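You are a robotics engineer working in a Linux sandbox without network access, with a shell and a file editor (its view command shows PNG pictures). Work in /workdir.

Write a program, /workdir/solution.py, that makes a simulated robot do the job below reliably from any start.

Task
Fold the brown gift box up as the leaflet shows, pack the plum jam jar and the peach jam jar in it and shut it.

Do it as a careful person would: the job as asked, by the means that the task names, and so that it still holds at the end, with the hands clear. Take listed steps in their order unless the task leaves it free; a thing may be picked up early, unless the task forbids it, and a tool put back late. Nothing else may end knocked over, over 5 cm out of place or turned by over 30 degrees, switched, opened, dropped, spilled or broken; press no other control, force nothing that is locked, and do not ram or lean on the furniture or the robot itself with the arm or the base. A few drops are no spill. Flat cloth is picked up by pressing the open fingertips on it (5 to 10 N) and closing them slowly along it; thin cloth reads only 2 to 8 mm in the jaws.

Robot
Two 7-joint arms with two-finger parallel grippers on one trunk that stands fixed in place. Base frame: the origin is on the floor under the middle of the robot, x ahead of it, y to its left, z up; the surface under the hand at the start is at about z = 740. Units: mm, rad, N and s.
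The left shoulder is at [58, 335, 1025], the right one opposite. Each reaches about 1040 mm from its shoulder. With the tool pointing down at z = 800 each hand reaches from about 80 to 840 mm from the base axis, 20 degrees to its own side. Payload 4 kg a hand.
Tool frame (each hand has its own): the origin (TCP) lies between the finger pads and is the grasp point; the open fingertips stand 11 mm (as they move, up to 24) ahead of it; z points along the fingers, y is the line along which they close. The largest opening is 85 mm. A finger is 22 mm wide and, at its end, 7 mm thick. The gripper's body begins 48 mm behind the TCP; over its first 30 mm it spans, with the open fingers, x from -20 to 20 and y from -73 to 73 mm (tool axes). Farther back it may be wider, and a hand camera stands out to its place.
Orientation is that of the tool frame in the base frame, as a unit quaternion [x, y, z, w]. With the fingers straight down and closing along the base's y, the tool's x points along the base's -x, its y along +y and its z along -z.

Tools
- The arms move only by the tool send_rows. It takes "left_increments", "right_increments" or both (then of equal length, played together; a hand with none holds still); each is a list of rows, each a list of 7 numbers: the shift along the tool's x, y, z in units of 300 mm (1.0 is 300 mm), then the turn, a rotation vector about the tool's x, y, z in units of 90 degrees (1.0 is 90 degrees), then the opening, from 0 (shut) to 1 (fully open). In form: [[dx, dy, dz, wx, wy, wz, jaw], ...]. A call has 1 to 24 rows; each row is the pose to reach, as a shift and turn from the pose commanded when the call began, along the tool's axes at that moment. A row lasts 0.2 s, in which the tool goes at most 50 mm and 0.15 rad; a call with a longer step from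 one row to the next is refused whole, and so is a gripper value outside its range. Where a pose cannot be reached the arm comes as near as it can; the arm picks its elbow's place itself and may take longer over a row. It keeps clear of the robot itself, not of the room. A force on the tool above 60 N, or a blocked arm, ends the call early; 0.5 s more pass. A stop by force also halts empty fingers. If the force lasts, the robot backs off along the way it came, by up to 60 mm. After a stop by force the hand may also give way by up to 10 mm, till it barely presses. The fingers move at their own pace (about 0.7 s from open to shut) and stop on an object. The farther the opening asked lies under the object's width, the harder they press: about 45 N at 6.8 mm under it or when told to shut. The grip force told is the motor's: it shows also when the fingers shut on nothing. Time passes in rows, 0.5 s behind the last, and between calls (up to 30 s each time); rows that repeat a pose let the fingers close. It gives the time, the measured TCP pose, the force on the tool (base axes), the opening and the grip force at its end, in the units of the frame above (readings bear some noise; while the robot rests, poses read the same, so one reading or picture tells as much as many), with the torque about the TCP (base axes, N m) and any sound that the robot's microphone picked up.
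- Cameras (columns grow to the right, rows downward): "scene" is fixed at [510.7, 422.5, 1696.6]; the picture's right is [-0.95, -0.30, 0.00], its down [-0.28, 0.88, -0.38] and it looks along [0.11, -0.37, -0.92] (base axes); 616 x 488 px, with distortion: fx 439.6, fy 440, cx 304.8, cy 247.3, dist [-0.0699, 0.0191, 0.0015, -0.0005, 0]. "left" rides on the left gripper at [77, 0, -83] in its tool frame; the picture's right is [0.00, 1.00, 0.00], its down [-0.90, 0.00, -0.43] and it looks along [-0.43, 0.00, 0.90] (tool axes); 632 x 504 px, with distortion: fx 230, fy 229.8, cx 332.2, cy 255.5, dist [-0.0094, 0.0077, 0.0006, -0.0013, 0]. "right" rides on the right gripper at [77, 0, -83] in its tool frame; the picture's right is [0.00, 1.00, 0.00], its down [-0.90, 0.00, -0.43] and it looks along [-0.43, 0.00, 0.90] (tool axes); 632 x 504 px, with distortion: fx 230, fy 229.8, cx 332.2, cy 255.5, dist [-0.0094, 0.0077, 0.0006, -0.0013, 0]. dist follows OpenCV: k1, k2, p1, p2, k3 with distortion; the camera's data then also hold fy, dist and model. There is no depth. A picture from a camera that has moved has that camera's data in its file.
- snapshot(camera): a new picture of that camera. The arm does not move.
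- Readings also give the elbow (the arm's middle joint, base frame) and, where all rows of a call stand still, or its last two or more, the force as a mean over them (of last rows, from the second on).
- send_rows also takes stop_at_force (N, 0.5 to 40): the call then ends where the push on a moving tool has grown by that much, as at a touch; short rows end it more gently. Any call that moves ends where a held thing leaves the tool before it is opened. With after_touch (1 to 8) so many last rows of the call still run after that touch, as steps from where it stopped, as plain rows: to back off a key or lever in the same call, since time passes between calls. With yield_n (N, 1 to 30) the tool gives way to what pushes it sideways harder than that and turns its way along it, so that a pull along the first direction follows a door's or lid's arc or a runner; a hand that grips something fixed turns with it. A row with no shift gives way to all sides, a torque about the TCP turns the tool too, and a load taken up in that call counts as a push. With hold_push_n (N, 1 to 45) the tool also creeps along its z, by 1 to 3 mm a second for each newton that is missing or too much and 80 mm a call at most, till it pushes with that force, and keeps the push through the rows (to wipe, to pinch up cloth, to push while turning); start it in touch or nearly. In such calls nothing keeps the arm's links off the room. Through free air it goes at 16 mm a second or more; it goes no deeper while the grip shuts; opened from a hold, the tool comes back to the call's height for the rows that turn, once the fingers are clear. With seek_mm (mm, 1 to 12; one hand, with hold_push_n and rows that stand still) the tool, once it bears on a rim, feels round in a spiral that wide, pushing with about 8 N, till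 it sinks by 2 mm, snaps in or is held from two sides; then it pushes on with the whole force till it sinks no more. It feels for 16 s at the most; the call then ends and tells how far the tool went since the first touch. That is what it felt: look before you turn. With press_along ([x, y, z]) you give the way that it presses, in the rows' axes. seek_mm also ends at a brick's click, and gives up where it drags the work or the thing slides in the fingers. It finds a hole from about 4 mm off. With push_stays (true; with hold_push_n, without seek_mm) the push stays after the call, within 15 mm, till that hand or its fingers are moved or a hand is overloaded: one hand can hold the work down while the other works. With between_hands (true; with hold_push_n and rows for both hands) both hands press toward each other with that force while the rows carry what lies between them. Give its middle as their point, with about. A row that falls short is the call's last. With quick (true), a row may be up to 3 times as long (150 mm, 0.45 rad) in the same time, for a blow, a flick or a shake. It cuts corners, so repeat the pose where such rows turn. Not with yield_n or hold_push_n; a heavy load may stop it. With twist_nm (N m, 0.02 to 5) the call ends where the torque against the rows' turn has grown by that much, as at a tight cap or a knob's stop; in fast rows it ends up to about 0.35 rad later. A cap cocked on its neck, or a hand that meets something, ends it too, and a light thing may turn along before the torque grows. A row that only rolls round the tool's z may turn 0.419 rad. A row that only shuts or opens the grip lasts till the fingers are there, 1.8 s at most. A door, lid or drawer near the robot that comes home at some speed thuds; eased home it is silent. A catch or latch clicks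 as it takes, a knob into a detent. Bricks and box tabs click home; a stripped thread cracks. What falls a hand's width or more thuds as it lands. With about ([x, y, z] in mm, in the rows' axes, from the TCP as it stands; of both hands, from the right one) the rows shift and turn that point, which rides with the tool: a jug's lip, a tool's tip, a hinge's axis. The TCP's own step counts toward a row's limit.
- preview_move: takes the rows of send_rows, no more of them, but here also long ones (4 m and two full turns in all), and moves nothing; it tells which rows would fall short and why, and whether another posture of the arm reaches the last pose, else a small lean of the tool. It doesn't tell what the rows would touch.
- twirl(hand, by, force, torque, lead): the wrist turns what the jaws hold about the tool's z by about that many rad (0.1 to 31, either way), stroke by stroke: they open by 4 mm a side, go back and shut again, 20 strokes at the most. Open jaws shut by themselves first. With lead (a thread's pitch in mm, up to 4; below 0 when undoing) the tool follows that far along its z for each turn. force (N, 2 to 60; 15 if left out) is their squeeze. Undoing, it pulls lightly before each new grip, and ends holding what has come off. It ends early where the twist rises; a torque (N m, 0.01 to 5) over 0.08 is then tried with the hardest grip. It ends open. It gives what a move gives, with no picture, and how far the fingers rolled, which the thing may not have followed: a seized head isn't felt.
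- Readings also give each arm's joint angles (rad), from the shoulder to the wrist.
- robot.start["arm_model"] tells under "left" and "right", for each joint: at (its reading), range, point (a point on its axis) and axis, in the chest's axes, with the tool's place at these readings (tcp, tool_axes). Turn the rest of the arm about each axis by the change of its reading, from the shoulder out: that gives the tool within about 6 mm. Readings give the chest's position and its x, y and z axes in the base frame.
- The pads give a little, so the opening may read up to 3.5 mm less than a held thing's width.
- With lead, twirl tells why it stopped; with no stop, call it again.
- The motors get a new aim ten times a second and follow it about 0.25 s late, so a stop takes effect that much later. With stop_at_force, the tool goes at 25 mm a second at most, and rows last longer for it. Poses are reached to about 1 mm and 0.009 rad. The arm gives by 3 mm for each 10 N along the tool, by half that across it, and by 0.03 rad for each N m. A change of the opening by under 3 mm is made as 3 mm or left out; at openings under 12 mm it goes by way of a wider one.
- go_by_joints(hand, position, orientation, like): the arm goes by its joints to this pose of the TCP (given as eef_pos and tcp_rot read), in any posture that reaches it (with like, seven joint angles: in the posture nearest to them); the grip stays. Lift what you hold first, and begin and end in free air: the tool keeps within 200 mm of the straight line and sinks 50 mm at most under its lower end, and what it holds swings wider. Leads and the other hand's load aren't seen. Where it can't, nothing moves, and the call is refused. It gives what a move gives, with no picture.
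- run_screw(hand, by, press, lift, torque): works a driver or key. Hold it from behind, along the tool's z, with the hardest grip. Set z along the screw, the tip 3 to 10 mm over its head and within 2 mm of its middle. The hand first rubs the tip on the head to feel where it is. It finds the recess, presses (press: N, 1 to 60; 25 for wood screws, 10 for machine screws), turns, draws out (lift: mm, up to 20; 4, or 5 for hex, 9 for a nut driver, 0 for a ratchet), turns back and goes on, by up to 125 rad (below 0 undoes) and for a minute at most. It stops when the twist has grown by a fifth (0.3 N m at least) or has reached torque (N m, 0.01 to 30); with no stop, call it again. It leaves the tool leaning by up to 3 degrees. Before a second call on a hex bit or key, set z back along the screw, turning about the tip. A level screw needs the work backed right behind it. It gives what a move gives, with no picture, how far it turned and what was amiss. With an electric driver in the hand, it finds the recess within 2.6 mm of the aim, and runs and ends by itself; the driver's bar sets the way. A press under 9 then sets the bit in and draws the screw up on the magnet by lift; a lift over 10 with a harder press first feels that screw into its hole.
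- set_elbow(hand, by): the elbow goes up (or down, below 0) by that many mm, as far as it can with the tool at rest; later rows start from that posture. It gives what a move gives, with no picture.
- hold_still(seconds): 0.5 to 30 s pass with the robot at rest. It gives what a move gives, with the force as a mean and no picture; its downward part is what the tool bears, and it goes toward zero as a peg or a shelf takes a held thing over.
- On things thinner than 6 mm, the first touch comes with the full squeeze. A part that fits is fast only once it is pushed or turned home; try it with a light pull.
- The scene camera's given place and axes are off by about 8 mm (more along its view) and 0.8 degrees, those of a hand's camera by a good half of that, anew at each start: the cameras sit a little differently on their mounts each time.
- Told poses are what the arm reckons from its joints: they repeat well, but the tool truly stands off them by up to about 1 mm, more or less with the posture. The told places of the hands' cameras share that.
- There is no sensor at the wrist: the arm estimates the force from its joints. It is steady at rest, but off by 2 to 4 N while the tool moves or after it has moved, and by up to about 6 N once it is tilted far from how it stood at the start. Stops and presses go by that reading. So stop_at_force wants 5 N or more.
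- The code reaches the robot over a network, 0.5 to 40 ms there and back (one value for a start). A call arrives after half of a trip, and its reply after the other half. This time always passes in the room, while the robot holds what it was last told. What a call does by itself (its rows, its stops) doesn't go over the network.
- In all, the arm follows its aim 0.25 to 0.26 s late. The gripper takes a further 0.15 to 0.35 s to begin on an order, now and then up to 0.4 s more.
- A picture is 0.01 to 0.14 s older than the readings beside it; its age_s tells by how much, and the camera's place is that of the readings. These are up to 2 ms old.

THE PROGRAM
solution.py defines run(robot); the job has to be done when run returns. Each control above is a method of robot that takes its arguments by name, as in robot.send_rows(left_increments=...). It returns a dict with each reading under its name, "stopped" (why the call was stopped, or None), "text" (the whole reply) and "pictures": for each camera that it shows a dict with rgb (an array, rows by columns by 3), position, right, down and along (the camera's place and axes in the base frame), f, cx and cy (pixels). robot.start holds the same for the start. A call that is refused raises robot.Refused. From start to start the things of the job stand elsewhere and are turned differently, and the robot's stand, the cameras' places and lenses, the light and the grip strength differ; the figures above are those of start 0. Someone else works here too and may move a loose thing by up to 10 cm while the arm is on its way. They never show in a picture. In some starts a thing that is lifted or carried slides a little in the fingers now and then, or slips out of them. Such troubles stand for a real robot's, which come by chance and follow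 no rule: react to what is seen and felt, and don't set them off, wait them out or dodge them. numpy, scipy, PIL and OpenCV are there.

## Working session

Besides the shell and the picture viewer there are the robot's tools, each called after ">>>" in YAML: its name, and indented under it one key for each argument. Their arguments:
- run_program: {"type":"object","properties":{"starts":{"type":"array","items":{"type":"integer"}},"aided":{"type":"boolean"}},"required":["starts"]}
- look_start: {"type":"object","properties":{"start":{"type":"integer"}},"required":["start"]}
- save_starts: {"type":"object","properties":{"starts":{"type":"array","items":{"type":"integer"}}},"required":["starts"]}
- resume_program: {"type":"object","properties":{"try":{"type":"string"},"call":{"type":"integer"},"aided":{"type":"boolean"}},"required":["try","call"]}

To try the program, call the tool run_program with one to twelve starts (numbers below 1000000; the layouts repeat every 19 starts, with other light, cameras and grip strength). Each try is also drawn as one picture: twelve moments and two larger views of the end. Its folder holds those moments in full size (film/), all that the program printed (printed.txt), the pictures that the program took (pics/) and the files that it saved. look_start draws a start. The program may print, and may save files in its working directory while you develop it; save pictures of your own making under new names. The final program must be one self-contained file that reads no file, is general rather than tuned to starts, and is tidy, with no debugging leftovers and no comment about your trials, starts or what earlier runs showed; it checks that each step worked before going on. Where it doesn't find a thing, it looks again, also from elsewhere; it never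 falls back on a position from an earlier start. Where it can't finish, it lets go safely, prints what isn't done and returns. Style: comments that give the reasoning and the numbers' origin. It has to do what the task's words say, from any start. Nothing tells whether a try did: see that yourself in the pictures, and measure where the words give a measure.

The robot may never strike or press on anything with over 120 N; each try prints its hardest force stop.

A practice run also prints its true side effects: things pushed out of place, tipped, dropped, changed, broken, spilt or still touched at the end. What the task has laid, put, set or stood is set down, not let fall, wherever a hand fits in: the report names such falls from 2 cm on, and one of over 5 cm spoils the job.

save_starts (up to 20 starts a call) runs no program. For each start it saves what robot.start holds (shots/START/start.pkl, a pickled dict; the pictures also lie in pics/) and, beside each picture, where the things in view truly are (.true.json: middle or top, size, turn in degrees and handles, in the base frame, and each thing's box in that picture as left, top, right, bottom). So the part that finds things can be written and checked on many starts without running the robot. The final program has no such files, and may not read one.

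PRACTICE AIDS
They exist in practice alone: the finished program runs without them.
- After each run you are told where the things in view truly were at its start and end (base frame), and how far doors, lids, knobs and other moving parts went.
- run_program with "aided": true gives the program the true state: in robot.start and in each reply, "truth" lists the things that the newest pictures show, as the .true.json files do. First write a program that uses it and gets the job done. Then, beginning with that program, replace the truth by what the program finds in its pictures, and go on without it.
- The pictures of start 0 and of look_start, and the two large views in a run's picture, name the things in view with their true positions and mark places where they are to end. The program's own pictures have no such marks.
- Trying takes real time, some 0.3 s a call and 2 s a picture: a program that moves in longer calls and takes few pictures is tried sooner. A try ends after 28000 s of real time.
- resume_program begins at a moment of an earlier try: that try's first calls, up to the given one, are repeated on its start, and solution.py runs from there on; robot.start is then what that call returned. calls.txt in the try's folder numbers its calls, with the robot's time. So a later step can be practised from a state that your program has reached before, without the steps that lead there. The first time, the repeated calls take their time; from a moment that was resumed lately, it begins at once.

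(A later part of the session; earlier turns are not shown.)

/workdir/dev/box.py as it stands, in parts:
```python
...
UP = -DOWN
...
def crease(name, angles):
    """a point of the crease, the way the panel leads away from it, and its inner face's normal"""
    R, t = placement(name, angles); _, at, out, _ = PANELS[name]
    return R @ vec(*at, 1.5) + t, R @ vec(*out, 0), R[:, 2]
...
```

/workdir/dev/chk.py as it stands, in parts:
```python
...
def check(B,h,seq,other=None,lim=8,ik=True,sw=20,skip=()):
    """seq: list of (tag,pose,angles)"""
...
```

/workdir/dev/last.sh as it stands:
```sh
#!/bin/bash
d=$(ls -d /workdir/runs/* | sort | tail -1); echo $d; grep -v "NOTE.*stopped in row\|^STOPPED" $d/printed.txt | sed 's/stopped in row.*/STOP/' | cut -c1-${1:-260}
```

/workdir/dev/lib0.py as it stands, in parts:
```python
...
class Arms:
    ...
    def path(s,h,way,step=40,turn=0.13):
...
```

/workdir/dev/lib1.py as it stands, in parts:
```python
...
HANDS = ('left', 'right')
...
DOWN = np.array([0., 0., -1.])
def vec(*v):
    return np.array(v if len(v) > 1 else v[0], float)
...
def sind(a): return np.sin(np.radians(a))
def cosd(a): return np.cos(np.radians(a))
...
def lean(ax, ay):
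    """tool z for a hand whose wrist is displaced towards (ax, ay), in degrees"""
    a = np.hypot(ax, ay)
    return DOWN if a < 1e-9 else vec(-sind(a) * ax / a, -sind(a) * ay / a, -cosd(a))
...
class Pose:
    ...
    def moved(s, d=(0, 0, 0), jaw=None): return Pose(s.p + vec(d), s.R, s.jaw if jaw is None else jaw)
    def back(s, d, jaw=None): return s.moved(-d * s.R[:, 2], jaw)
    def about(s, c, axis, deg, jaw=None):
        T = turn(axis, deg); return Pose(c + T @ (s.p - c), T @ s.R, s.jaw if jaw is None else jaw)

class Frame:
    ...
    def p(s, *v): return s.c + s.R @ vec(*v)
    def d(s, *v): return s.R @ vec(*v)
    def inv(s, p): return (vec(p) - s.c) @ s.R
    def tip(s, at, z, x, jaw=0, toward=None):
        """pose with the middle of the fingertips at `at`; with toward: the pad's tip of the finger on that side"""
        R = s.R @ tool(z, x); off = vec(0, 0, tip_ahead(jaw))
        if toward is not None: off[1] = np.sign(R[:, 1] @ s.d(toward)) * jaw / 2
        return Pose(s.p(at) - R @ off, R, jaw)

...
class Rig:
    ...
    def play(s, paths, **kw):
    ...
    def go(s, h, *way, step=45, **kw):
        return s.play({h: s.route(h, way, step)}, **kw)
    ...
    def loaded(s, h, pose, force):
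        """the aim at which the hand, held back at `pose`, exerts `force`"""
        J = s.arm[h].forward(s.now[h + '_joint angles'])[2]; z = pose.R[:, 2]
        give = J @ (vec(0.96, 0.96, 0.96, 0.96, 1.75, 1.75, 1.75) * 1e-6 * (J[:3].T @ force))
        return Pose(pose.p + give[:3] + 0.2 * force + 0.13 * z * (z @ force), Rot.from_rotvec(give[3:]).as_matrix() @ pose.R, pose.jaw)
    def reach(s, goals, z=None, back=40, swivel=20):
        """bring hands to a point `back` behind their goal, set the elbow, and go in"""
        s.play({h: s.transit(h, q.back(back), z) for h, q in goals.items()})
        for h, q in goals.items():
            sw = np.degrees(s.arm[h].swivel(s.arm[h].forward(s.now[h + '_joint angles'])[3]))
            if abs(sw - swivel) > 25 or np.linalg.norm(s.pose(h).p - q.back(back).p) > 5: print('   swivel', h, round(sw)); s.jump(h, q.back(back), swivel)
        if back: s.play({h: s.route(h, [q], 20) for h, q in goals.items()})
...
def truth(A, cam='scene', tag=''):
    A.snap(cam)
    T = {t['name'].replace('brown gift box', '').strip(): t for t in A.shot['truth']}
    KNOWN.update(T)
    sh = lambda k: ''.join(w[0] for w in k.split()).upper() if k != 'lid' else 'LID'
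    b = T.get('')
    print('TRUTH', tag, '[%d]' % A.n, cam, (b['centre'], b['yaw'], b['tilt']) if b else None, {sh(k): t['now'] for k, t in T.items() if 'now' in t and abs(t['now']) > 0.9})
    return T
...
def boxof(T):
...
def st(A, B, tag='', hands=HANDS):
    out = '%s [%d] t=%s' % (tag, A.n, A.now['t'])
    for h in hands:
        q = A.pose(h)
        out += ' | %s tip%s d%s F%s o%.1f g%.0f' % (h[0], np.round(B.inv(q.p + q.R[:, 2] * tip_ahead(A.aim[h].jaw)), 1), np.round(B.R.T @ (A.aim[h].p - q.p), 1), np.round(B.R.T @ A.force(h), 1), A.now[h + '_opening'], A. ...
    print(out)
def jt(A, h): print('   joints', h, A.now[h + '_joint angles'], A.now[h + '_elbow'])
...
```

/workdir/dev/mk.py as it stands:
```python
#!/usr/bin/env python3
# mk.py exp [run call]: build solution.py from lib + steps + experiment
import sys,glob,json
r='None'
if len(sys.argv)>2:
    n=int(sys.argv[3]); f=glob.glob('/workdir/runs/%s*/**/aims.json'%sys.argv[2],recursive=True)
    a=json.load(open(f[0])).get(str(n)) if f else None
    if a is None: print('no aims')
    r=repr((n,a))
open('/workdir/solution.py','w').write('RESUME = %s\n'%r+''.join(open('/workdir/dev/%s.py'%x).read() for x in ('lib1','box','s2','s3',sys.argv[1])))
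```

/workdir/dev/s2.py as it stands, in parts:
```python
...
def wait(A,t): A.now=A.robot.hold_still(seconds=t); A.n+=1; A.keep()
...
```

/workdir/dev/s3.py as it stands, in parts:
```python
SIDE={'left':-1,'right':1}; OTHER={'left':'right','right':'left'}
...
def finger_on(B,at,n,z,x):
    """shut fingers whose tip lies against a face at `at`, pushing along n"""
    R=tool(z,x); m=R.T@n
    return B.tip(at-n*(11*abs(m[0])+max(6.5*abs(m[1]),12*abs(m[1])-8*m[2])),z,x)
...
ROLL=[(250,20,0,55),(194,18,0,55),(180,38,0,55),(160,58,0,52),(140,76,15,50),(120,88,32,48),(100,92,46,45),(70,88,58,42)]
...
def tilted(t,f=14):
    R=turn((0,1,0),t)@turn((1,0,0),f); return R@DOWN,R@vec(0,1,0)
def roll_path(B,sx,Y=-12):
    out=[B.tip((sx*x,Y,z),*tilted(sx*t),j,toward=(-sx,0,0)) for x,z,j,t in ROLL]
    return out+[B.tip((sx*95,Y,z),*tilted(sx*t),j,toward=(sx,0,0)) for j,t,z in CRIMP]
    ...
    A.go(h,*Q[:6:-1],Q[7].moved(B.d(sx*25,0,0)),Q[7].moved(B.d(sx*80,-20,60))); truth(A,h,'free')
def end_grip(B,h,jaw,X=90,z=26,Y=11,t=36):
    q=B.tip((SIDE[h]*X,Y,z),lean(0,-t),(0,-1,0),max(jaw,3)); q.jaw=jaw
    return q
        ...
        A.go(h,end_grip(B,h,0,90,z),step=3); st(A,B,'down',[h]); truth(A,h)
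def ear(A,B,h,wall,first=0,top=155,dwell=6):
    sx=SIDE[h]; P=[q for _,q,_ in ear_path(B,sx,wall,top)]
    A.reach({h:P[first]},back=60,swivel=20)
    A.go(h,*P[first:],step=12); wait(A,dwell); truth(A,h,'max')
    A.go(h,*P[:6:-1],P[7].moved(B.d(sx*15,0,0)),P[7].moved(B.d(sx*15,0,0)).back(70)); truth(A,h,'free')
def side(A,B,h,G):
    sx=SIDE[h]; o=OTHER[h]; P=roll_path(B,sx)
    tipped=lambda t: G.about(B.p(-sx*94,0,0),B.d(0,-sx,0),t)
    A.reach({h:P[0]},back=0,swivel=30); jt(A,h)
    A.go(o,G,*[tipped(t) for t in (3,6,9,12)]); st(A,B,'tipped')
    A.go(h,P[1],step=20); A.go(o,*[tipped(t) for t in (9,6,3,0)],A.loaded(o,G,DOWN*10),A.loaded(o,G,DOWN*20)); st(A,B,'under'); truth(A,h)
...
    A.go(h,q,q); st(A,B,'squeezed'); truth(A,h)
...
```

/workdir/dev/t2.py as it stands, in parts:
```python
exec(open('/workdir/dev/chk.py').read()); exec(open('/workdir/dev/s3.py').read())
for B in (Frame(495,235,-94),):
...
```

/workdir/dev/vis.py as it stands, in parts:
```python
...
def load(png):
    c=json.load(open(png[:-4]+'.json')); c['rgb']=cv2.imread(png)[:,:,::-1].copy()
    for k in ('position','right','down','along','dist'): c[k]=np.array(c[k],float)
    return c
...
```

```bash
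cd /workdir; python3 - <<'E'
s=open('dev/s3.py').read()
s=s.replace("CRIMP=[(58,36,32),(51,28,34),(45,20,34),(39,12,33),(34,5,30),(28,0,26),(22,0,23),(16,0,22)]","CRIMP=[(58,36,32),(51,28,34),(45,20,34),(39,12,31),(34,5,26),(30,0,21),(26,0,21),(22,0,23),(18,0,25),(14,0,27)]")
i=s.index("def side(A,B,h,G):"); j=s.index("def ear(A,B,h,wall")
s=s[:i]+s[j:]
i=s.index("def side(A,B,h):"); j=s.index("def end_grip")
s=s[:i]+s[j:]
s+='''def side(A,B,h,G):
    sx=SIDE[h]; o=OTHER[h]; P=roll_path(B,sx)
    tipped=lambda t: G.about(B.p(-sx*94,0,0),B.d(0,-sx,0),t)
    A.reach({h:P[0]},back=0,swivel=30); jt(A,h)
    A.go(o,G,*[tipped(t) for t in (3,6,9,12)]); st(A,B,'tipped')
    A.go(h,P[1],step=20); A.go(o,*[tipped(t) for t in (9,6,3,0)],A.loaded(o,G,DOWN*10),A.loaded(o,G,DOWN*20)); st(A,B,'under'); truth(A,h)
    A.go(h,*P[2:14],step=10); st(A,B,'rolled',[h]); truth(A,h)
    A.play({h:[q for q in P[14:] for _ in range(2)]}); st(A,B,'crimped',[h]); truth(A,h)
    q=B.tip((sx*89.8,-12,28),*tilted(0),9.7); q.jaw=0
    A.go(h,q,q); st(A,B,'squeezed'); truth(A,h)
    q.jaw=30; A.go(h,q,q,q,q.back(70)); truth(A,h,'free')
def press_top(A,B,h,N=25):
    q=B.tip((SIDE[h]*87,-12,69),lean(0,-14),(0,-1,0))
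    A.reach({h:q},back=20); A.go(h,q.moved((0,0,-2)),A.loaded(h,q.moved((0,0,-2)),DOWN*N/2),A.loaded(h,q.moved((0,0,-2)),DOWN*N)); wait(A,3); st(A,B,'top',[h]); truth(A,h)
    A.go(h,q,q.back(30)); truth(A,h,'free')
'''
open('dev/s3.py','w').write(s)
E
cat > dev/e17.py <<'E'
def run(robot):
    A=Rig(robot); B=Frame(496.3,234.2,-94.2)
    press_top(A,B,'left')
    G=end_grip(B,'left',9.7,89.8,38,0,14); G.jaw=0
    A.go('left',G.back(45,30),G.moved(jaw=30),G,G,G,A.loaded('left',G,DOWN*10),A.loaded('left',G,DOWN*20))
    g=end_grip(B,'right',40,93,28); A.go('right',end_grip(B,'right',0,90,28),g,g,g,g.back(80)); truth(A,'right')
    ear(A,B,'right','back',4); ear(A,B,'right','front',4)
    side(A,B,'right',G)
    press_top(A,B,'right')
    A.go('left',G,*[G.moved(jaw=30)]*3,G.back(80,30)); truth(A,'left')
E
python3 dev/mk.py e17 031 126
```

```text
(no output)
```

>>> resume_program:
  try: "031_start3"
  call: 126
  aided: true

```text
start 3: the program ran to its end; ended at 337 s after 51 calls; force stops 0; side effects: none; picture: runs/032_start3/film.png
truly, at the start (base frame, mm): brown gift box middle [572.0, 196.0, 741.0], turned -90.0 degrees; plum jam jar middle [549.0, -171.0, 763.0], turned -87.0 degrees; brown gift box inside top [576.0, 196.0, 743.0], turned -90.0 degrees; peach jam jar middle [636.0, -196.0, 763.0], turned -86.0 degrees; brown gift box left front ear middle [488.0, 310.0, 741.0], turned to -0.0 degrees (shut 90.0, open 0.0); brown gift box front wall middle [487.0, 197.0, 741.0], turned to 0.0 degrees (shut 90.0, open 0.0); brown gift box left outer wall middle [573.0, 321.0, 741.0], turned to -0.0 degrees (shut 90.0, open 0.0); brown gift box left wall top middle [573.0, 356.0, 741.0], turned to 0.0 degrees (shut 90.0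, open 0.0); brown gift box left inner wall middle [573.0, 390.0, 741.0], turned to 0.0 degrees (shut 90.0, open 0.0); brown gift box right inner wall middle [571.0, 2.0, 741.0], turned to 0.0 degrees (shut 90.0, open 0.0); brown gift box right front ear middle [487.0, 83.0, 741.0], turned to -0.0 degrees (shut 90.0, open 0.0); brown gift box left back ear middle [657.0, 310.0, 741.0], turned to 0.0 degrees (shut 90.0, open 0.0); brown gift box back wall middle [658.0, 196.0, 741.0], turned to -0.0 degrees (shut 90.0, open 0.0); brown gift box right wall top middle [571.0, 36.0, 741.0], turned to 0.0 degrees (shut 90.0, open 0.0); brown gift box right outer wall middle [571.0, 71.0, 741.0], turned to -0.0 degrees (shut 90.0, open 0.0); brown gift box right back ear middle [656.0, 82.0, 741.0], turned to 0.0 degrees (shut 90.0, open 0.0)
truly, at the end (base frame, mm): brown gift box middle [497.0, 235.0, 742.0], turned -94.0 degrees; plum jam jar middle [549.0, -171.0, 763.0], turned -87.0 degrees; brown gift box inside top [501.0, 234.0, 743.0], turned -94.0 degrees; peach jam jar middle [636.0, -196.0, 763.0], turned -86.0 degrees; brown gift box right wall top middle [490.0, 145.0, 804.0], turned to 94.9 degrees (shut 90.0, open 0.0); brown gift box left wall top middle [503.0, 325.0, 804.0], turned to 92.7 degrees (shut 90.0, open 0.0); brown gift box right lid wing middle [545.0, 126.0, 857.0], turned to 0.0 degrees (shut 90.0, open 0.0); brown gift box left lid wing middle [560.0, 335.0, 857.0], turned to 0.0 degrees (shut 90.0, open 0.0); brown gift box right front ear middle [460.0, 147.0, 771.0], turned to 89.5 degrees (shut 90.0, open 0.0); brown gift box right outer wall middle [490.0, 141.0, 773.0], turned to 89.6 degrees (shut 90.0, open 0.0); brown gift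 box right inner wall middle [490.0, 148.0, 773.0], turned to 85.5 degrees (shut 90.0, open 0.0); brown gift box left inner wall middle [503.0, 321.0, 773.0], turned to 86.6 degrees (shut 90.0, open 0.0); brown gift box left outer wall middle [504.0, 328.0, 773.0], turned to 89.6 degrees (shut 90.0, open 0.0); brown gift box lid middle [552.0, 230.0, 857.0], turned to -0.3 degrees (shut 90.0, open 0.0); brown gift box front wall middle [443.0, 239.0, 773.0], turned to 90.4 degrees (shut 90.0, open 0.0); brown gift box tuck flap middle [554.0, 230.0, 937.0], turned to 0.0 degrees (shut 90.0, open 0.0)
truly, parts that move: brown gift box left front ear turns from 90 (shut) to 0 (open) degrees: -0 at the start, -0 to 89.8 on the way, 89.5 at the end; brown gift box front wall turns from 90 (shut) to 0 (open) degrees: 0 at the start, 0 to 90.6 on the way, 90.4 at the end; brown gift box left outer wall turns from 90 (shut) to 0 (open) degrees: -0 at the start, -0 to 90.4 on the way, 89.6 at the end; brown gift box left wall top turns from 90 (shut) to 0 (open) degrees: 0 at the start, 0 to 99.1 on the way, 92.7 at the end; brown gift box left inner wall turns from 90 (shut) to 0 (open) degrees: 0 at the start, 0 to 99.2 on the way, 86.6 at the end; brown gift box right inner wall turns from 90 (shut) to 0 (open) degrees: 0 at the start, 0 to 109.3 on the way, 85.5 at the end; brown gift box right front ear turns from 90 (shut) to 0 (open) degrees: -0 at the start, -0 to 149.1 on the way, 89.5 at the end; brown gift box left back ear turns from 90 (shut) to 0 (open) degrees: 0 at the start, 0 to 90 on the way, 89.5 at the end
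5 g33 | r tip[249.9 -11.9  19.8] d[ 0.1 -0.2  0.2] F[1.1 2.  0.1] o0.0 g26
under [157] t=309.1 | l tip[-90.1  -1.3  35.2] d[-0.8 -1.7 -7.2] F[-2.1 -1.8 15. ] o9.5 g33 | r tip[194.9 -12.   18.6] d[-1.  -0.  -0.5] F[1.3 1.9 0.3] o0.0 g27
TRUTH  [158] right ([495.0, 234.0, 742.0], -94.0, 0) {'LWT': 94.4, 'LOW': 90.0, 'LIW': 86.0, 'RIW': 7.6, 'LFE': 89.5, 'LBE': 89.5, 'RWT': 8.2, 'ROW': 16.8, 'FW': 90.5, 'BW': 88.5, 'RFE': 86.3}
  NOTE[159] stopped in row 24 (right hand): the held thing left the tool; the commanded pose is now the measured one
rolled [160] t=316.1 | r tip[ 79.2 -12.   21.7] d[ 0.7  0.1 -0.7] F[1.4 0.1 2.3] o30.0 g2
TRUTH  [161] right ([495.0, 235.0, 742.0], -94.0, 0) {'LWT': 94.4, 'RIW': 55.0, 'RFE': 89.7, 'ROW': 90.1, 'LOW': 90.0, 'LIW': 86.1, 'RWT': 98.8, 'LFE': 89.5, 'LBE': 89.5, 'RBE': 89.7, 'FW': 90.5}
crimped [162] t=318.8 | r tip[ 86.9 -11.3  26.1] d[ 1.  -0.7  0.9] F[-0.2  0.5 -0.7] o16.7 g16
TRUTH  [163] right ([495.0, 234.0, 744.0], -94.0, 1) {'LWT': 94.2, 'RFE': 89.4, 'RIW': 93.8, 'ROW': 89.2, 'RWT': 76.6, 'LOW': 90.3, 'LIW': 86.2, 'LFE': 89.8, 'LBE': 89.8, 'RBE': 89.4, 'FW': 90.5}
squeezed [164] t=320.3 | l tip[-90.5  -1.8  35.6] d[ 0.2 -0.1 -0.8] F[-1.3  0.4  5.3] o9.5 g32 | r tip[ 89.9 -12.4  26.8] d[0.  0.4 1.5] F[ 1.8  0.5 -3. ] o9.1 g33
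TRUTH  [165] right ([495.0, 234.0, 744.0], -94.0, 1) {'LWT': 94.1, 'RIW': 109.3, 'RFE': 89.5, 'ROW': 89.9, 'RWT': 70.8, 'LOW': 90.3, 'LIW': 86.4, 'LFE': 89.8, 'LBE': 89.9, 'RBE': 89.5, 'FW': 90.5}
TRUTH free [167] right ([495.0, 234.0, 742.0], -94.0, 0) {'LWT': 93.9, 'LOW': 89.8, 'LIW': 86.6, 'LFE': 89.5, 'LBE': 89.5, 'RWT': 78.2, 'RFE': 89.5, 'RIW': 101.0, 'ROW': 89.7, 'FW': 90.5}
   swivel right 49
   jump right like [ 0.76  0.89 -0.43  1.23  0.64  1.05  1.73] 0.0 got [0.757, 0.89, -0.428, 1.223, 0.637, 1.052, 1.733] t 328.3 [ 0.2 -0.1  0.1]
  NOTE[171] heard: click, click
top [172] t=333.9 | r tip[ 86.6 -12.2  65.9] d[  5.2  -3.1 -18.6] F[-0.7 -0.1 23.8] o0.0 g25
TRUTH  [173] right ([495.0, 235.0, 742.0], -94.0, 0) {'LWT': 93.9, 'LOW': 90.0, 'LIW': 86.6, 'RWT': 94.9, 'LBE': 89.5, 'RIW': 85.5, 'ROW': 89.6, 'RFE': 89.5, 'RBE': 89.5, 'FW': 90.4}
TRUTH free [175] right ([495.0, 234.0, 742.0], -94.0, 0) {'LWT': 93.9, 'LOW': 90.0, 'LIW': 86.6, 'RWT': 94.9, 'RFE': 89.5, 'RIW': 85.5, 'ROW': 89.6, 'FW': 90.4, 'RBE': 89.5, 'BW': 89.1}
TRUTH  [177] left ([497.0, 235.0, 742.0], -94.0, 0) {'RWT': 94.9, 'LWT': 92.7, 'RFE': 89.5, 'ROW': 89.6, 'RIW': 85.5, 'RBE': 89.5, 'LIW': 86.6, 'LOW': 89.6, 'FW': 90.4}
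```

```bash
cd /workdir; dev/last.sh 250 | head -24
```

```text
/workdir/runs/032_start3
top [130] t=240.5 | l tip[-84.4 -12.   65.4] d[ -3.4  -3.8 -10.9] F[ 1.5  2.8 24.1] o0.0 g24
TRUTH  [131] left ([496.0, 235.0, 742.0], -94.0, 0) {'RFE': 89.7, 'LWT': 94.9, 'RBE': 89.7, 'LIW': 85.4, 'LOW': 89.6, 'RWT': 1.2, 'FW': 90.6, 'BW': 88.5, 'RIW': 1.0}
TRUTH free [133] left ([496.0, 234.0, 742.0], -94.0, 0) {'RFE': 89.8, 'RBE': 89.8, 'LWT': 94.9, 'RWT': 1.2, 'LIW': 85.5, 'LOW': 89.6, 'FW': 90.6, 'BW': 88.5, 'RIW': 1.0}
TRUTH  [136] right ([496.0, 233.0, 742.0], -94.0, 0) {'LWT': 94.6, 'LOW': 89.9, 'LIW': 85.9, 'RFE': 76.5, 'FW': 90.5, 'BW': 88.5, 'RBE': 73.6, 'RWT': 1.2}
   swivel right 53
   jump right like [ 0.04  0.88 -0.44  1.79 -1.26  0.44  2.32] 0.0 got [0.028, 0.892, -0.468, 1.792, -1.234, 0.412, 2.297] t 264.6 [0.4 0.1 0.3]
TRUTH max [142] right ([496.0, 233.0, 742.0], -94.0, 0) {'LWT': 94.6, 'LOW': 89.9, 'LIW': 85.9, 'RBE': 147.1, 'LFE': 89.5, 'LBE': 89.5, 'RFE': 76.5, 'BW': 88.5, 'RWT': 1.2}
TRUTH free [144] right ([496.0, 233.0, 741.0], -94.0, 0) {'LWT': 94.6, 'LOW': 89.9, 'LIW': 85.9, 'LFE': 89.5, 'LBE': 89.5, 'RIW': 1.0, 'RWT': 1.2, 'FW': 90.5, 'BW': 88.5, 'RFE': 61.0}
   swivel right -15
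   jump right like [ 0.31  0.71 -0.52  1.77  0.03  0.43  0.8 ] 0.0 got [0.307, 0.709, -0.527, 1.766, 0.04, 0.433, 0.792] t 284.6 [ 0.2 -0.5  0.5]
TRUTH max [150] right ([494.0, 233.0, 742.0], -95.0, 0) {'LWT': 94.6, 'LOW': 89.9, 'LIW': 85.9, 'RFE': 147.0, 'LFE': 89.5, 'LBE': 89.5, 'RBE': 86.5, 'FW': 90.5, 'RWT': 1.1}
TRUTH free [152] right ([494.0, 233.0, 742.0], -95.0, 0) {'LWT': 94.6, 'LOW': 89.8, 'LIW': 85.8, 'LFE': 89.5, 'LBE': 89.5, 'FW': 90.5, 'BW': 88.5, 'RFE': 86.4, 'RWT': 1.1, 'RIW': 1.0}
   swivel right 67
   jump right like [-0.23  1.1  -0.55  2.27  0.73 -0.67 -0.84] 0.0 got [-0.248, 1.115, -0.576, 2.264, 0.714, -0.651, -0.813] t 304.6 [ 0.2 -0.   0. ]
   joints right [-0.248, 1.115, -0.576, 2.264, 0.714, -0.651, -0.813] [423.0, -429.0, 1213.1]
tipped [155] t=306.2 | l tip[-97.9  -0.5  39.2] d[ 0.   0.5 -0.9] F[0.  1.2 3.4] o9.5 g33 | r tip[249.9 -11.9  19.8] d[ 0.1 -0.2  0.2] F[1.1 2.  0.1] o0.0 g26
under [157] t=309.1 | l tip[-90.1  -1.3  35.2] d[-0.8 -1.7 -7.2] F[-2.1 -1.8 15. ] o9.5 g33 | r tip[194.9 -12.   18.6] d[-1.  -0.  -0.5] F[1.3 1.9 0.3] o0.0 g27
TRUTH  [158] right ([495.0, 234.0, 742.0], -94.0, 0) {'LWT': 94.4, 'LOW': 90.0, 'LIW': 86.0, 'RIW': 7.6, 'LFE': 89.5, 'LBE': 89.5, 'RWT': 8.2, 'ROW': 16.8, 'FW': 90.5, 'BW': 88.5, 'RFE': 86.3}
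rolled [160] t=316.1 | r tip[ 79.2 -12.   21.7] d[ 0.7  0.1 -0.7] F[1.4 0.1 2.3] o30.0 g2
TRUTH  [161] right ([495.0, 235.0, 742.0], -94.0, 0) {'LWT': 94.4, 'RIW': 55.0, 'RFE': 89.7, 'ROW': 90.1, 'LOW': 90.0, 'LIW': 86.1, 'RWT': 98.8, 'LFE': 89.5, 'LBE': 89.5, 'RBE': 89.7, 'FW': 90.5}
crimped [162] t=318.8 | r tip[ 86.9 -11.3  26.1] d[ 1.  -0.7  0.9] F[-0.2  0.5 -0.7] o16.7 g16
TRUTH  [163] right ([495.0, 234.0, 744.0], -94.0, 1) {'LWT': 94.2, 'RFE': 89.4, 'RIW': 93.8, 'ROW': 89.2, 'RWT': 76.6, 'LOW': 90.3, 'LIW': 86.2, 'LFE': 89.8, 'LBE': 89.8, 'RBE': 89.4, 'FW': 90.5}
squeezed [164] t=320.3 | l tip[-90.5  -1.8  35.6] d[ 0.2 -0.1 -0.8] F[-1.3  0.4  5.3] o9.5 g32 | r tip[ 89.9 -12.4  26.8] d[0.  0.4 1.5] F[ 1.8  0.5 -3. ] o9.1 g33
```

View /workdir/runs/032_start3/film.png

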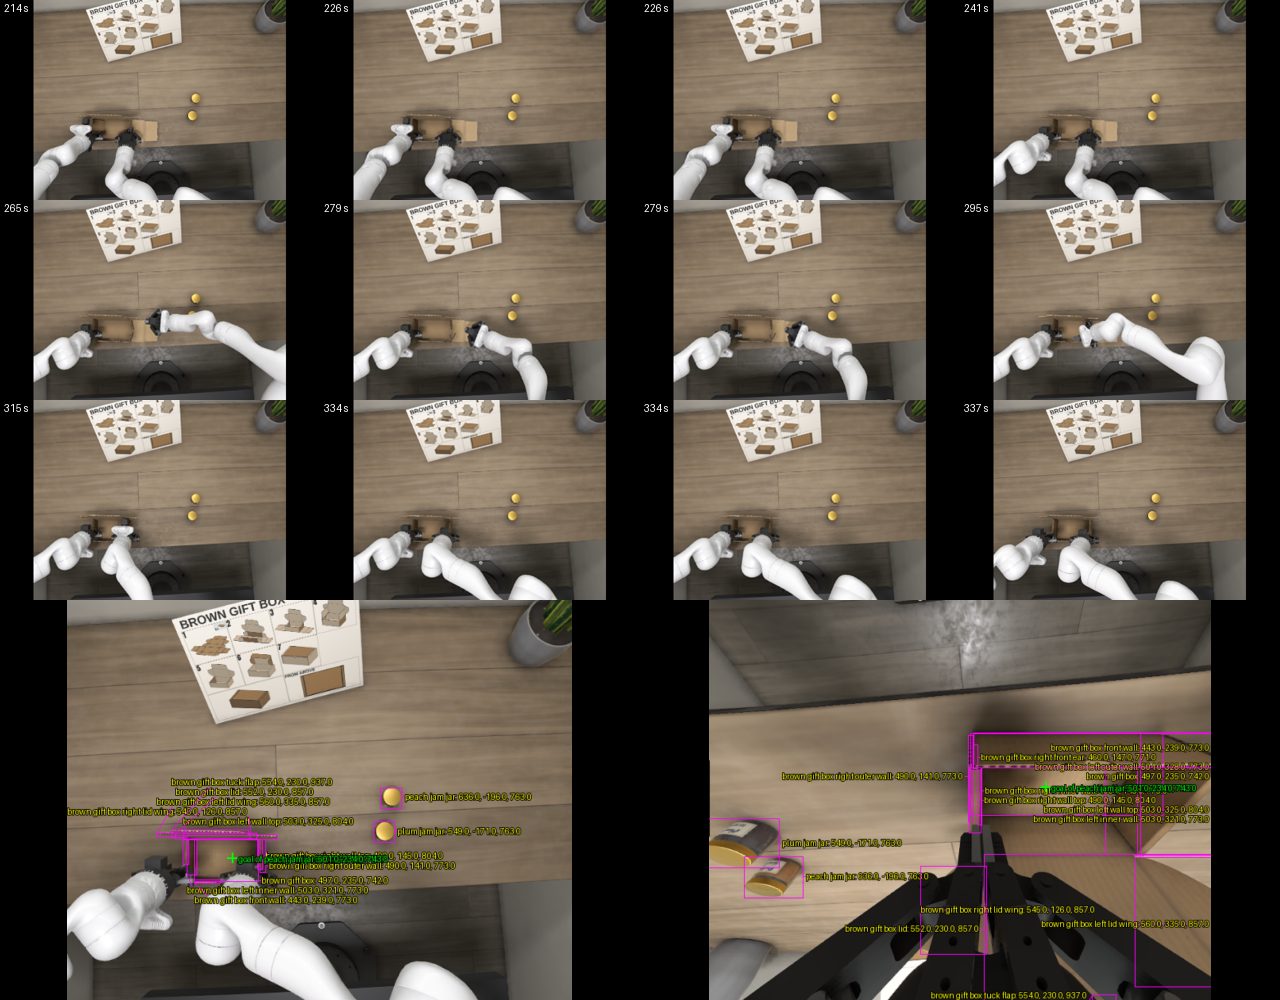

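```bash
cd /workdir; ls view; python3 - <<'E'
import cv2,glob
import sys; sys.path.insert(0,'dev')
f=sorted(glob.glob('runs/032*/pics/*.png'))[-1]; im=cv2.imread(f); cv2.imwrite('view/b.png',cv2.resize(im,None,fx=2,fy=2,interpolation=cv2.INTER_CUBIC))
E
```

```text
a.png
b.png
c.png
sc0.png
sc12.png
sc18.png
sc6.png
```

View /workdir/view/b.png

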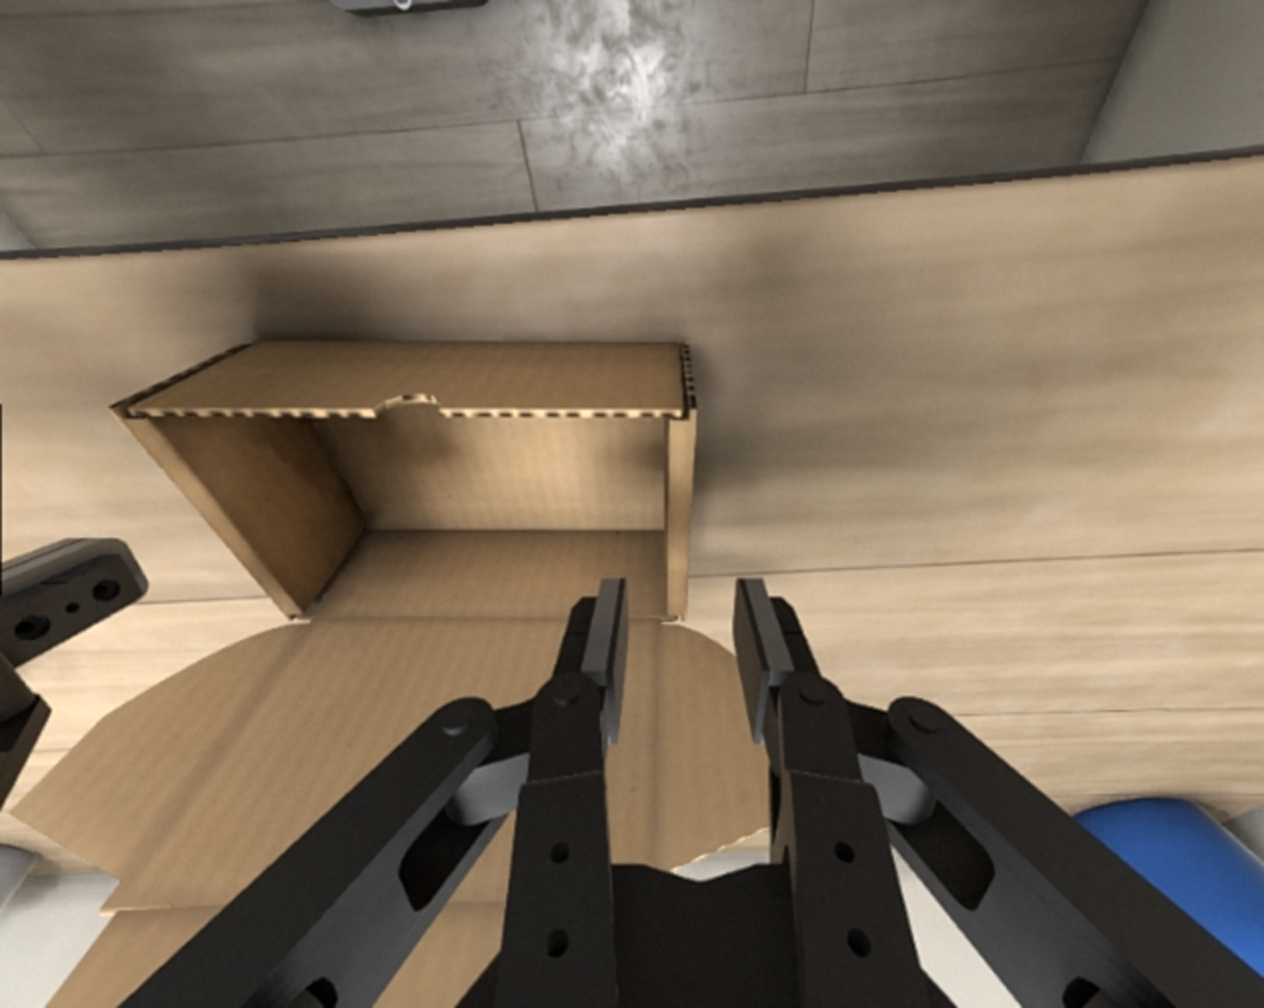

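```bash
cd /workdir; python3 - <<'E'
import json,numpy as np,cv2,sys
sys.path.insert(0,'dev'); from vis import *
ims=[]
for s in range(19):
    J={}
    for c in ('scene','left','right'):
        t=json.load(open('shots/%d/pics/000_%s.true.json'%(s,c)))
        for x in (t if isinstance(t,list) else t['things']):
            if 'jar' in x['name'] and 'goal' not in x['name']:
                J[x['name']]=x['centre']
                if c=='right' and len(ims)<12:
                    im=cv2.imread('shots/%d/pics/000_right.png'%s); l,tp,r,b=x['box']; cx,cy=(l+r)//2,(tp+b)//2
                    if 30<cx<600 and 30<cy<470: ims.append(cv2.resize(im[cy-30:cy+30,cx-30:cx+30][::-1,::-1],None,fx=4,fy=4,interpolation=cv2.INTER_CUBIC))
    a,b=J.values(); print(s,a[:2],b[:2],round(np.hypot(a[0]-b[0],a[1]-b[1])))
cv2.imwrite('view/a.png',np.vstack([np.hstack(ims[:6]),np.hstack(ims[6:12])]))
E
```

```text
0 [575.0, -193.0] [650.0, -180.0] 76
1 [463.0, -220.0] [598.0, -261.0] 141
2 [466.0, -216.0] [571.0, -211.0] 105
3 [549.0, -171.0] [636.0, -196.0] 91
4 [473.0, -42.0] [550.0, -80.0] 86
5 [573.0, -239.0] [646.0, -245.0] 73
6 [522.0, -129.0] [591.0, -130.0] 69
7 [511.0, -149.0] [647.0, -91.0] 148
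8 [490.0, -238.0] [595.0, -239.0] 105
9 [512.0, -206.0] [587.0, -202.0] 75
10 [357.0, -161.0] [476.0, -112.0] 129
11 [541.0, -97.0] [639.0, -162.0] 118
12 [529.0, -266.0] [621.0, -261.0] 92
13 [453.0, -160.0] [600.0, -118.0] 153
14 [518.0, -163.0] [597.0, -106.0] 97
15 [538.0, -201.0] [646.0, -244.0] 116
16 [475.0, -194.0] [595.0, -191.0] 120
17 [510.0, -91.0] [569.0, -162.0] 92
18 [505.0, -254.0] [590.0, -243.0] 86
```

View /workdir/view/a.png

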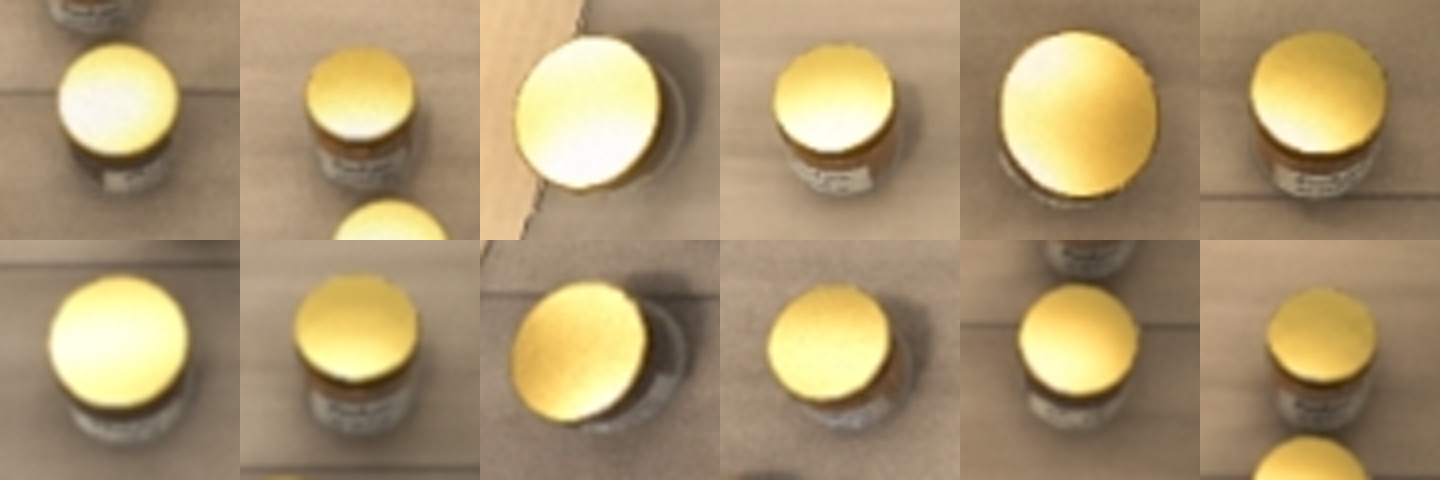

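```bash
cd /workdir; cat > dev/s4.py <<'E'
def jar_grip(F,X,Y,z,jaw):
    q=F.tip((X,Y+6,z),lean(0,-15),(0,-1,0),46); q.jaw=jaw
    return q
def pack(A,B,c,X):
    h='right'; J=Frame(c[0],c[1],-90)
    A.reach({h:jar_grip(J,0,0,22,72)},back=60,z=900); A.go(h,*[jar_grip(J,0,0,22,0)]*3); st(A,B,'jar',[h])
    A.go(h,jar_grip(J,0,0,130,0)); wait(A,1); st(A,B,'lifted',[h])
    A.go(h,jar_grip(B,X,-2,130,0),jar_grip(B,X,-2,45,0)); A.go(h,jar_grip(B,X,-2,23,0),step=6); st(A,B,'set',[h])
    A.go(h,*[jar_grip(B,X,-2,25,56)]*4,jar_grip(B,X,-2,130,56)); T=truth(A,h); print([(k,np.round(B.inv(t['centre']),1)) for k,t in T.items() if 'jar' in k and 'goal' not in k])
def tuck_grip(B,h,jaw,lid=0,t=0,back=89):
    sx=SIDE[h]; H,o,n=crease('tuck',{'back':back,'lid':lid,'tuck':t}); X=vec(sx,0,0)
    q=B.tip(H+24*o+48*X,-(cosd(50)*o+sind(50)*X),o,max(jaw,3)); q.jaw=jaw
    return q
def wing_path(B,sx,top=155):
    E=('wing',sx); out=[]
    for e in (-35,-15,0,15,30,45,60,75,90,105,118,130,143,top):
        a={E:e,'back':89}
        H,o,n=crease(E,a); U=crease('lid',a)[1]
        z=lean(sx*np.interp(e,[20,110],[55,40]),np.interp(e,[20,110,150],[0,-28,-34]))
        out.append((e,finger_on(B,H+np.interp(e,[0,60],[36,33])*o+58*U-1.5*n,n,z,UP),a))
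    return out
def wing(A,B,h):
    sx=SIDE[h]; o=OTHER[h]; P=[q for _,q,_ in wing_path(B,sx)]; G=tuck_grip(B,o,0)
    A.reach({o:tuck_grip(B,o,36),h:P[0]},back=60,z=980)
    A.go(o,G,G,G,A.loaded(o,G,DOWN*8),A.loaded(o,G,DOWN*15)); st(A,B,'tuck held'); jt(A,h); jt(A,o)
    A.go(h,*P,step=12); wait(A,6); st(A,B,'max'); truth(A,h,'max')
    A.go(h,*P[:6:-1],P[7].moved(B.d(sx*15,0,0)),P[7].moved(B.d(sx*15,0,0)).back(70)); truth(A,h,'free')
def leave_tuck(A,B,h,*a):
    A.go(h,tuck_grip(B,h,0,*a),*[tuck_grip(B,h,36,*a)]*3,tuck_grip(B,h,36,*a).back(70))
E
sed -i "s/'s2','s3',/'s2','s3','s4',/" dev/mk.py
cat > dev/t2.py <<'E'
exec(open('/workdir/dev/chk.py').read()); exec(open('/workdir/dev/s3.py').read()); exec(open('/workdir/dev/s4.py').read())
TRAY={'front':90,'back':89,**{(k,s):90 for k in ('front ear','back ear','outer','top','inner') for s in (-1,1)}}
for B in (Frame(497,235,-94),):
  check(B,'right',[(X,jar_grip(B,X,-2,25,56),TRAY) for X in (-33,33)])
  for h in HANDS:
    sx=SIDE[h]; H=tuck_grip(B,OTHER[h],3); print(h)
    check(B,h,[(e,q,{**TRAY,**a}) for e,q,a in wing_path(B,sx)][1::3],other=H,lim=8)
    check(B,h,[((l,t),tuck_grip(B,h,j,l,t),{**TRAY,'lid':l,'tuck':t,('wing',1):90,('wing',-1):90}) for j,l,t in ((36,0,0),(3,0,50),(3,0,90),(3,-8,105),(3,-8,115))],lim=8,skip=('tuck',))
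E
python3 dev/t2.py
```

```text
-33 |  q[ 1.   1.3 -0.3  0.6  0.6  1.3  1.9] sw20 w[ 418  274 1085] | link/outerL 6.7 | link/topL 2.1 | link/innerL 2.5
33 |  q[ 0.8  1.1 -0.4  1.   0.7  1.   1.8] sw20 w[ 413  208 1085] | link/outerR 6.7 | link/topR 2.1 | link/innerR 2.5
left
-15 |  q[-0.7  1.1 -0.4  1.2 -0.5  1.5  2.2] sw20 w[ 605  615 1053] | f+/wingL -1.5 | other 164
30 |  q[-0.7  1.  -0.4  1.3 -0.5  1.3  2.3] sw20 w[ 558  618 1061] | f+/wingL 1.1 | other 168
75 |  q[-0.9  0.8 -0.5  1.8 -0.6  0.9  2.2] sw20 w[ 460  576 1082] | f+/wingL -0.0 | other 153
118 |  q[-0.9  0.7 -0.5  2.1 -1.   0.6  2.4] sw20 w[ 390  523 1079] | f+/wingL 0.0 | f-/wingL 0.9 | other 130
155 |  q[-0.9  0.7 -0.5  2.1 -1.3  0.6  2.6] sw20 w[ 377  502 1066] | f+/wingL 2.7 | f-/wingL -0.0 | other 114
(0, 0) |  q[-0.6  0.8 -0.4  1.4 -0.5  1.3  2.1] sw20 w[ 579  533 1146]
(0, 50) |  q[-1.3  1.1 -1.1  2.  -0.5  0.5  3. ] sw53 w[ 395  546 1066]
(0, 90) |  q[-1.5  1.9 -1.4  2.1  0.5  0.3  3. ] sw99 w[337 550 914] | link/wingL 0.3
(-8, 105) |  q[-1.5  2.1 -1.5  2.   0.7  0.4  3. ] sw110 w[353 549 884] | f+/wingL -0.8 | link/wingL -1.4
(-8, 115) | MISS 38 q[-1.5  2.1 -1.5  2.1  0.8  0.4  3. ] sw112 w[349 540 890] | f+/wingL -0.8 | link/wingL -1.5
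right
-15 |  q[ 0.1  0.9 -0.4  1.6 -1.1  0.6  2.2] sw20 w[ 551 -156 1053] | f-/wingR -1.5 | other 164
30 |  q[ 0.1  0.9 -0.4  1.7 -1.3  0.5  2.3] sw20 w[ 504 -152 1061] | f-/wingR 1.1 | other 168
75 |  q[ 0.3  0.7 -0.4  1.9 -2.4  0.3  3. ] sw17 w[ 413  -97 1082] | f-/wingR -0.0 | other 153
118 |  q[ 0.8  0.7  0.   2.  -2.9  0.4  3. ] sw-1 w[ 351  -36 1080] | f+/wingR 0.9 | f-/wingR -0.0 | other 130
155 |  q[ 1.   0.7  0.3  1.9 -3.   0.4  2.8] sw-9 w[ 341  -13 1066] | f+/wingR 0.0 | f-/wingR 2.7 | other 114
(0, 0) |  q[ 0.2  0.8 -0.5  1.4 -0.8  0.6  1.6] sw20 w[ 537  -71 1146]
(0, 50) |  q[ 0.4  0.8 -0.5  2.   0.  -0.7  1.4] sw20 w[ 353  -59 1065]
(0, 90) |  q[ 0.6  1.1 -0.3  2.1  0.  -1.6  1.9] sw20 w[295 -55 913] | link/wingR 0.3
(-8, 105) |  q[ 0.6  1.2 -0.3  2.   0.1 -1.7  2. ] sw20 w[311 -56 883] | f-/wingR -0.8 | link/wingR -1.4
(-8, 115) |  q[ 0.6  1.3 -0.3  2.   0.2 -1.8  2.1] sw20 w[319 -57 842] | f-/wingR -0.8 | link/wingR -1.5
```

```bash
cd /workdir; python3 - <<'E'
s=open('dev/s4.py').read()
s=s[:s.index('def tuck_grip')]
s+='''def lid_grip(B,h,jaw,back=89):
    sx=SIDE[h]; H,o,n=crease('lid',{'back':back}); X=vec(sx,0,0)
    q=B.tip(H+68*o+68*X,-(cosd(60)*o+sind(60)*X),o,max(jaw,3)); q.jaw=jaw
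    return q
def tuck_grip(B,h,jaw,t=85,lid=0,back=89):
    sx=SIDE[h]; H,o,n=crease('tuck',{'back':back,'lid':lid,'tuck':t}); X=vec(sx,0,0)
    q=B.tip(H+34*o+46*X,-(cosd(80)*o+sind(80)*X),-o,max(jaw,3)); q.jaw=jaw
    return q
def tuck_path(B,top=145):
    out=[]
    for e in (-25,-10,0,15,30,45,60,75,90,105,118,130,top):
        a={'tuck':e,'back':89}; H,o,n=crease('tuck',a)
        out.append((e,finger_on(B,H+38*o-1.5*n,n,lean(-12,np.interp(e,[60,140],[0,-12])),(0,-1,0)),a))
    return out
def wing_path(B,sx,top=155):
    E=('wing',sx); out=[]
    for e in (-35,-15,0,15,30,45,60,75,90,105,118,130,143,top):
        a={E:e,'back':89}
        H,o,n=crease(E,a); U=crease('lid',a)[1]
        z=lean(sx*np.interp(e,[20,110],[60,54]),np.interp(e,[20,110,150],[0,-30,-38]))
        out.append((e,finger_on(B,H+np.interp(e,[0,60],[36,33])*o+48*U-1.5*n,n,z,UP),a))
    return out
def take(A,h,G,goal,jaw=36,N=15):
    A.reach({h:G.moved(jaw=jaw),OTHER[h]:goal},back=60,z=990)
    A.go(h,G,G,G,A.loaded(h,G,DOWN*N/2),A.loaded(h,G,DOWN*N))
def leave(A,h,G,jaw=36):
    A.go(h,G,*[G.moved(jaw=jaw)]*3,G.back(70,jaw))
def sweep(A,B,h,P,away):
    jt(A,h); jt(A,OTHER[h])
    A.go(h,*P,step=12); wait(A,6); st(A,B,'max'); truth(A,h,'max')
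    A.go(h,*P[:6:-1],P[7].moved(B.d(away)),P[7].moved(B.d(away)).back(70)); truth(A,h,'free')
def flaps(A,B):
    P=[q for _,q,_ in tuck_path(B)]; G=lid_grip(B,'right',0)
    take(A,'right',G,P[0]); sweep(A,B,'left',P,(0,0,15))
    P=[q for _,q,_ in wing_path(B,-1)]; A.reach({'left':P[0]},back=60,z=990); sweep(A,B,'left',P,(-15,0,0))
    leave(A,'right',G); T=truth(A,'right'); B=boxof(T)
    P=[q for _,q,_ in wing_path(B,1)]; G=tuck_grip(B,'left',0,80)
    take(A,'left',G,P[0],N=10); sweep(A,B,'right',P,(15,0,0)); leave(A,'left',G); truth(A,'right')
'''
open('dev/s4.py','w').write(s)
E
cat > dev/t2.py <<'E'
exec(open('/workdir/dev/chk.py').read()); exec(open('/workdir/dev/s3.py').read()); exec(open('/workdir/dev/s4.py').read())
TRAY={'front':90,'back':89,**{(k,s):90 for k in ('front ear','back ear','outer','top','inner') for s in (-1,1)}}
for B in (Frame(497,235,-94),):
    H=lid_grip(B,'right',3)
    check(B,'right',[('lid',lid_grip(B,'right',36),TRAY),('lid',H,{**TRAY,'tuck':145})])
    check(B,'left',[(e,q,{**TRAY,**a}) for e,q,a in tuck_path(B)][::3],other=H)
    check(B,'left',[(e,q,{**TRAY,**a,'tuck':88}) for e,q,a in wing_path(B,-1)][1::3],other=H,lim=8)
    H=tuck_grip(B,'left',3)
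    check(B,'left',[(j,tuck_grip(B,'left',j),{**TRAY,'tuck':85,('wing',-1):90}) for j in (36,3)])
    check(B,'right',[(e,q,{**TRAY,**a,'tuck':88}) for e,q,a in wing_path(B,1)][1::3],other=H,lim=8)
E
python3 dev/t2.py
```

```text
lid |  q[ 0.2  0.9 -0.4  1.6 -1.4  0.6  2.3] sw20 w[ 531 -124 1039] | body/wingR 7.4
lid |  q[ 0.2  0.9 -0.4  1.6 -1.4  0.6  2.3] sw20 w[ 531 -125 1039] | f+/lid -0.0 | f+/wingR -0.0 | f-/lid -0.0 | f-/tuck 0.9 | f-/wingR -0.0 | link/wingR 2.0
-25 |  q[-0.3  0.7 -0.6  1.3  0.1  1.2  3. ] sw22 w[ 590  298 1262] | f+/tuck -1.5 | f-/tuck -1.4 | other 79
15 |  q[-0.3  0.6 -0.6  1.4  0.1  1.2  3. ] sw21 w[ 562  300 1275] | f+/tuck -0.0 | f-/tuck 0.3 | other 84
60 |  q[-0.3  0.5 -0.6  1.5  0.1  1.1  3. ] sw20 w[ 530  302 1262] | f+/tuck -0.0 | f-/tuck 1.2 | other 78
105 |  q[-0.4  0.5 -0.7  1.8  0.2  0.8  2.9] sw20 w[ 482  306 1228] | f+/tuck -0.0 | f-/tuck 1.3 | other 64
145 |  q[-0.4  0.5 -0.7  1.9  0.2  0.6  2.9] sw20 w[ 460  307 1203] | f+/tuck -0.0 | f-/tuck 0.8 | other 57
-15 |  q[-0.7  1.1 -0.4  1.1 -0.6  1.5  2.3] sw20 w[ 606  630 1019] | f+/wingL -1.5 | link/wingL 4.9 | other 171
30 |  q[-0.7  1.1 -0.4  1.3 -0.6  1.4  2.3] sw20 w[ 558  637 1022] | f+/wingL 1.0 | other 176
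75 |  q[-0.9  0.9 -0.4  1.7 -0.7  1.1  2.4] sw20 w[ 461  611 1023] | f+/wingL -0.0 | other 159
118 |  q[-0.9  0.9 -0.4  2.  -1.1  0.9  2.7] sw20 w[ 394  571 1007] | f+/wingL -0.0 | f-/wingL 0.3 | other 132
155 |  q[-0.9  0.9 -0.4  2.1 -1.3  0.9  2.8] sw20 w[377 549 988] | f-/wingL 0.0 | other 114
36 |  q[-0.8  1.2 -0.4  1.6 -0.9  1.5  0.9] sw20 w[489 610 919] | f-/wingL -1.4 | link/wingL -1.3
3 |  q[-0.8  1.2 -0.4  1.6 -0.9  1.5  0.9] sw20 w[489 611 919] | f+/tuck -0.0 | f-/tuck -0.0 | link/wingL 4.5
-15 |  q[ 0.1  1.  -0.4  1.6 -1.3  0.7  2.4] sw20 w[ 550 -171 1019] | f-/wingR -1.5 | link/wingR 4.9 | other 166
30 |  q[ 0.1  0.9 -0.4  1.8 -1.6  0.6  2.6] sw20 w[ 501 -171 1022] | f-/wingR 1.0 | other 165
75 |  q[ 0.4  0.8 -0.2  2.  -2.3  0.7  3. ] sw7 w[ 409 -133 1024] | f-/wingR -0.0 | other 144
118 |  q[ 0.8  0.8  0.1  2.1 -2.8  0.9  3. ] sw-4 w[ 349  -84 1007] | f+/wingR 0.3 | f-/wingR -0.0 | other 118
155 |  q[ 0.9  0.9  0.2  2.1 -3.   1.   2.9] sw-7 w[336 -60 989] | f+/wingR 0.0 | other 104
```

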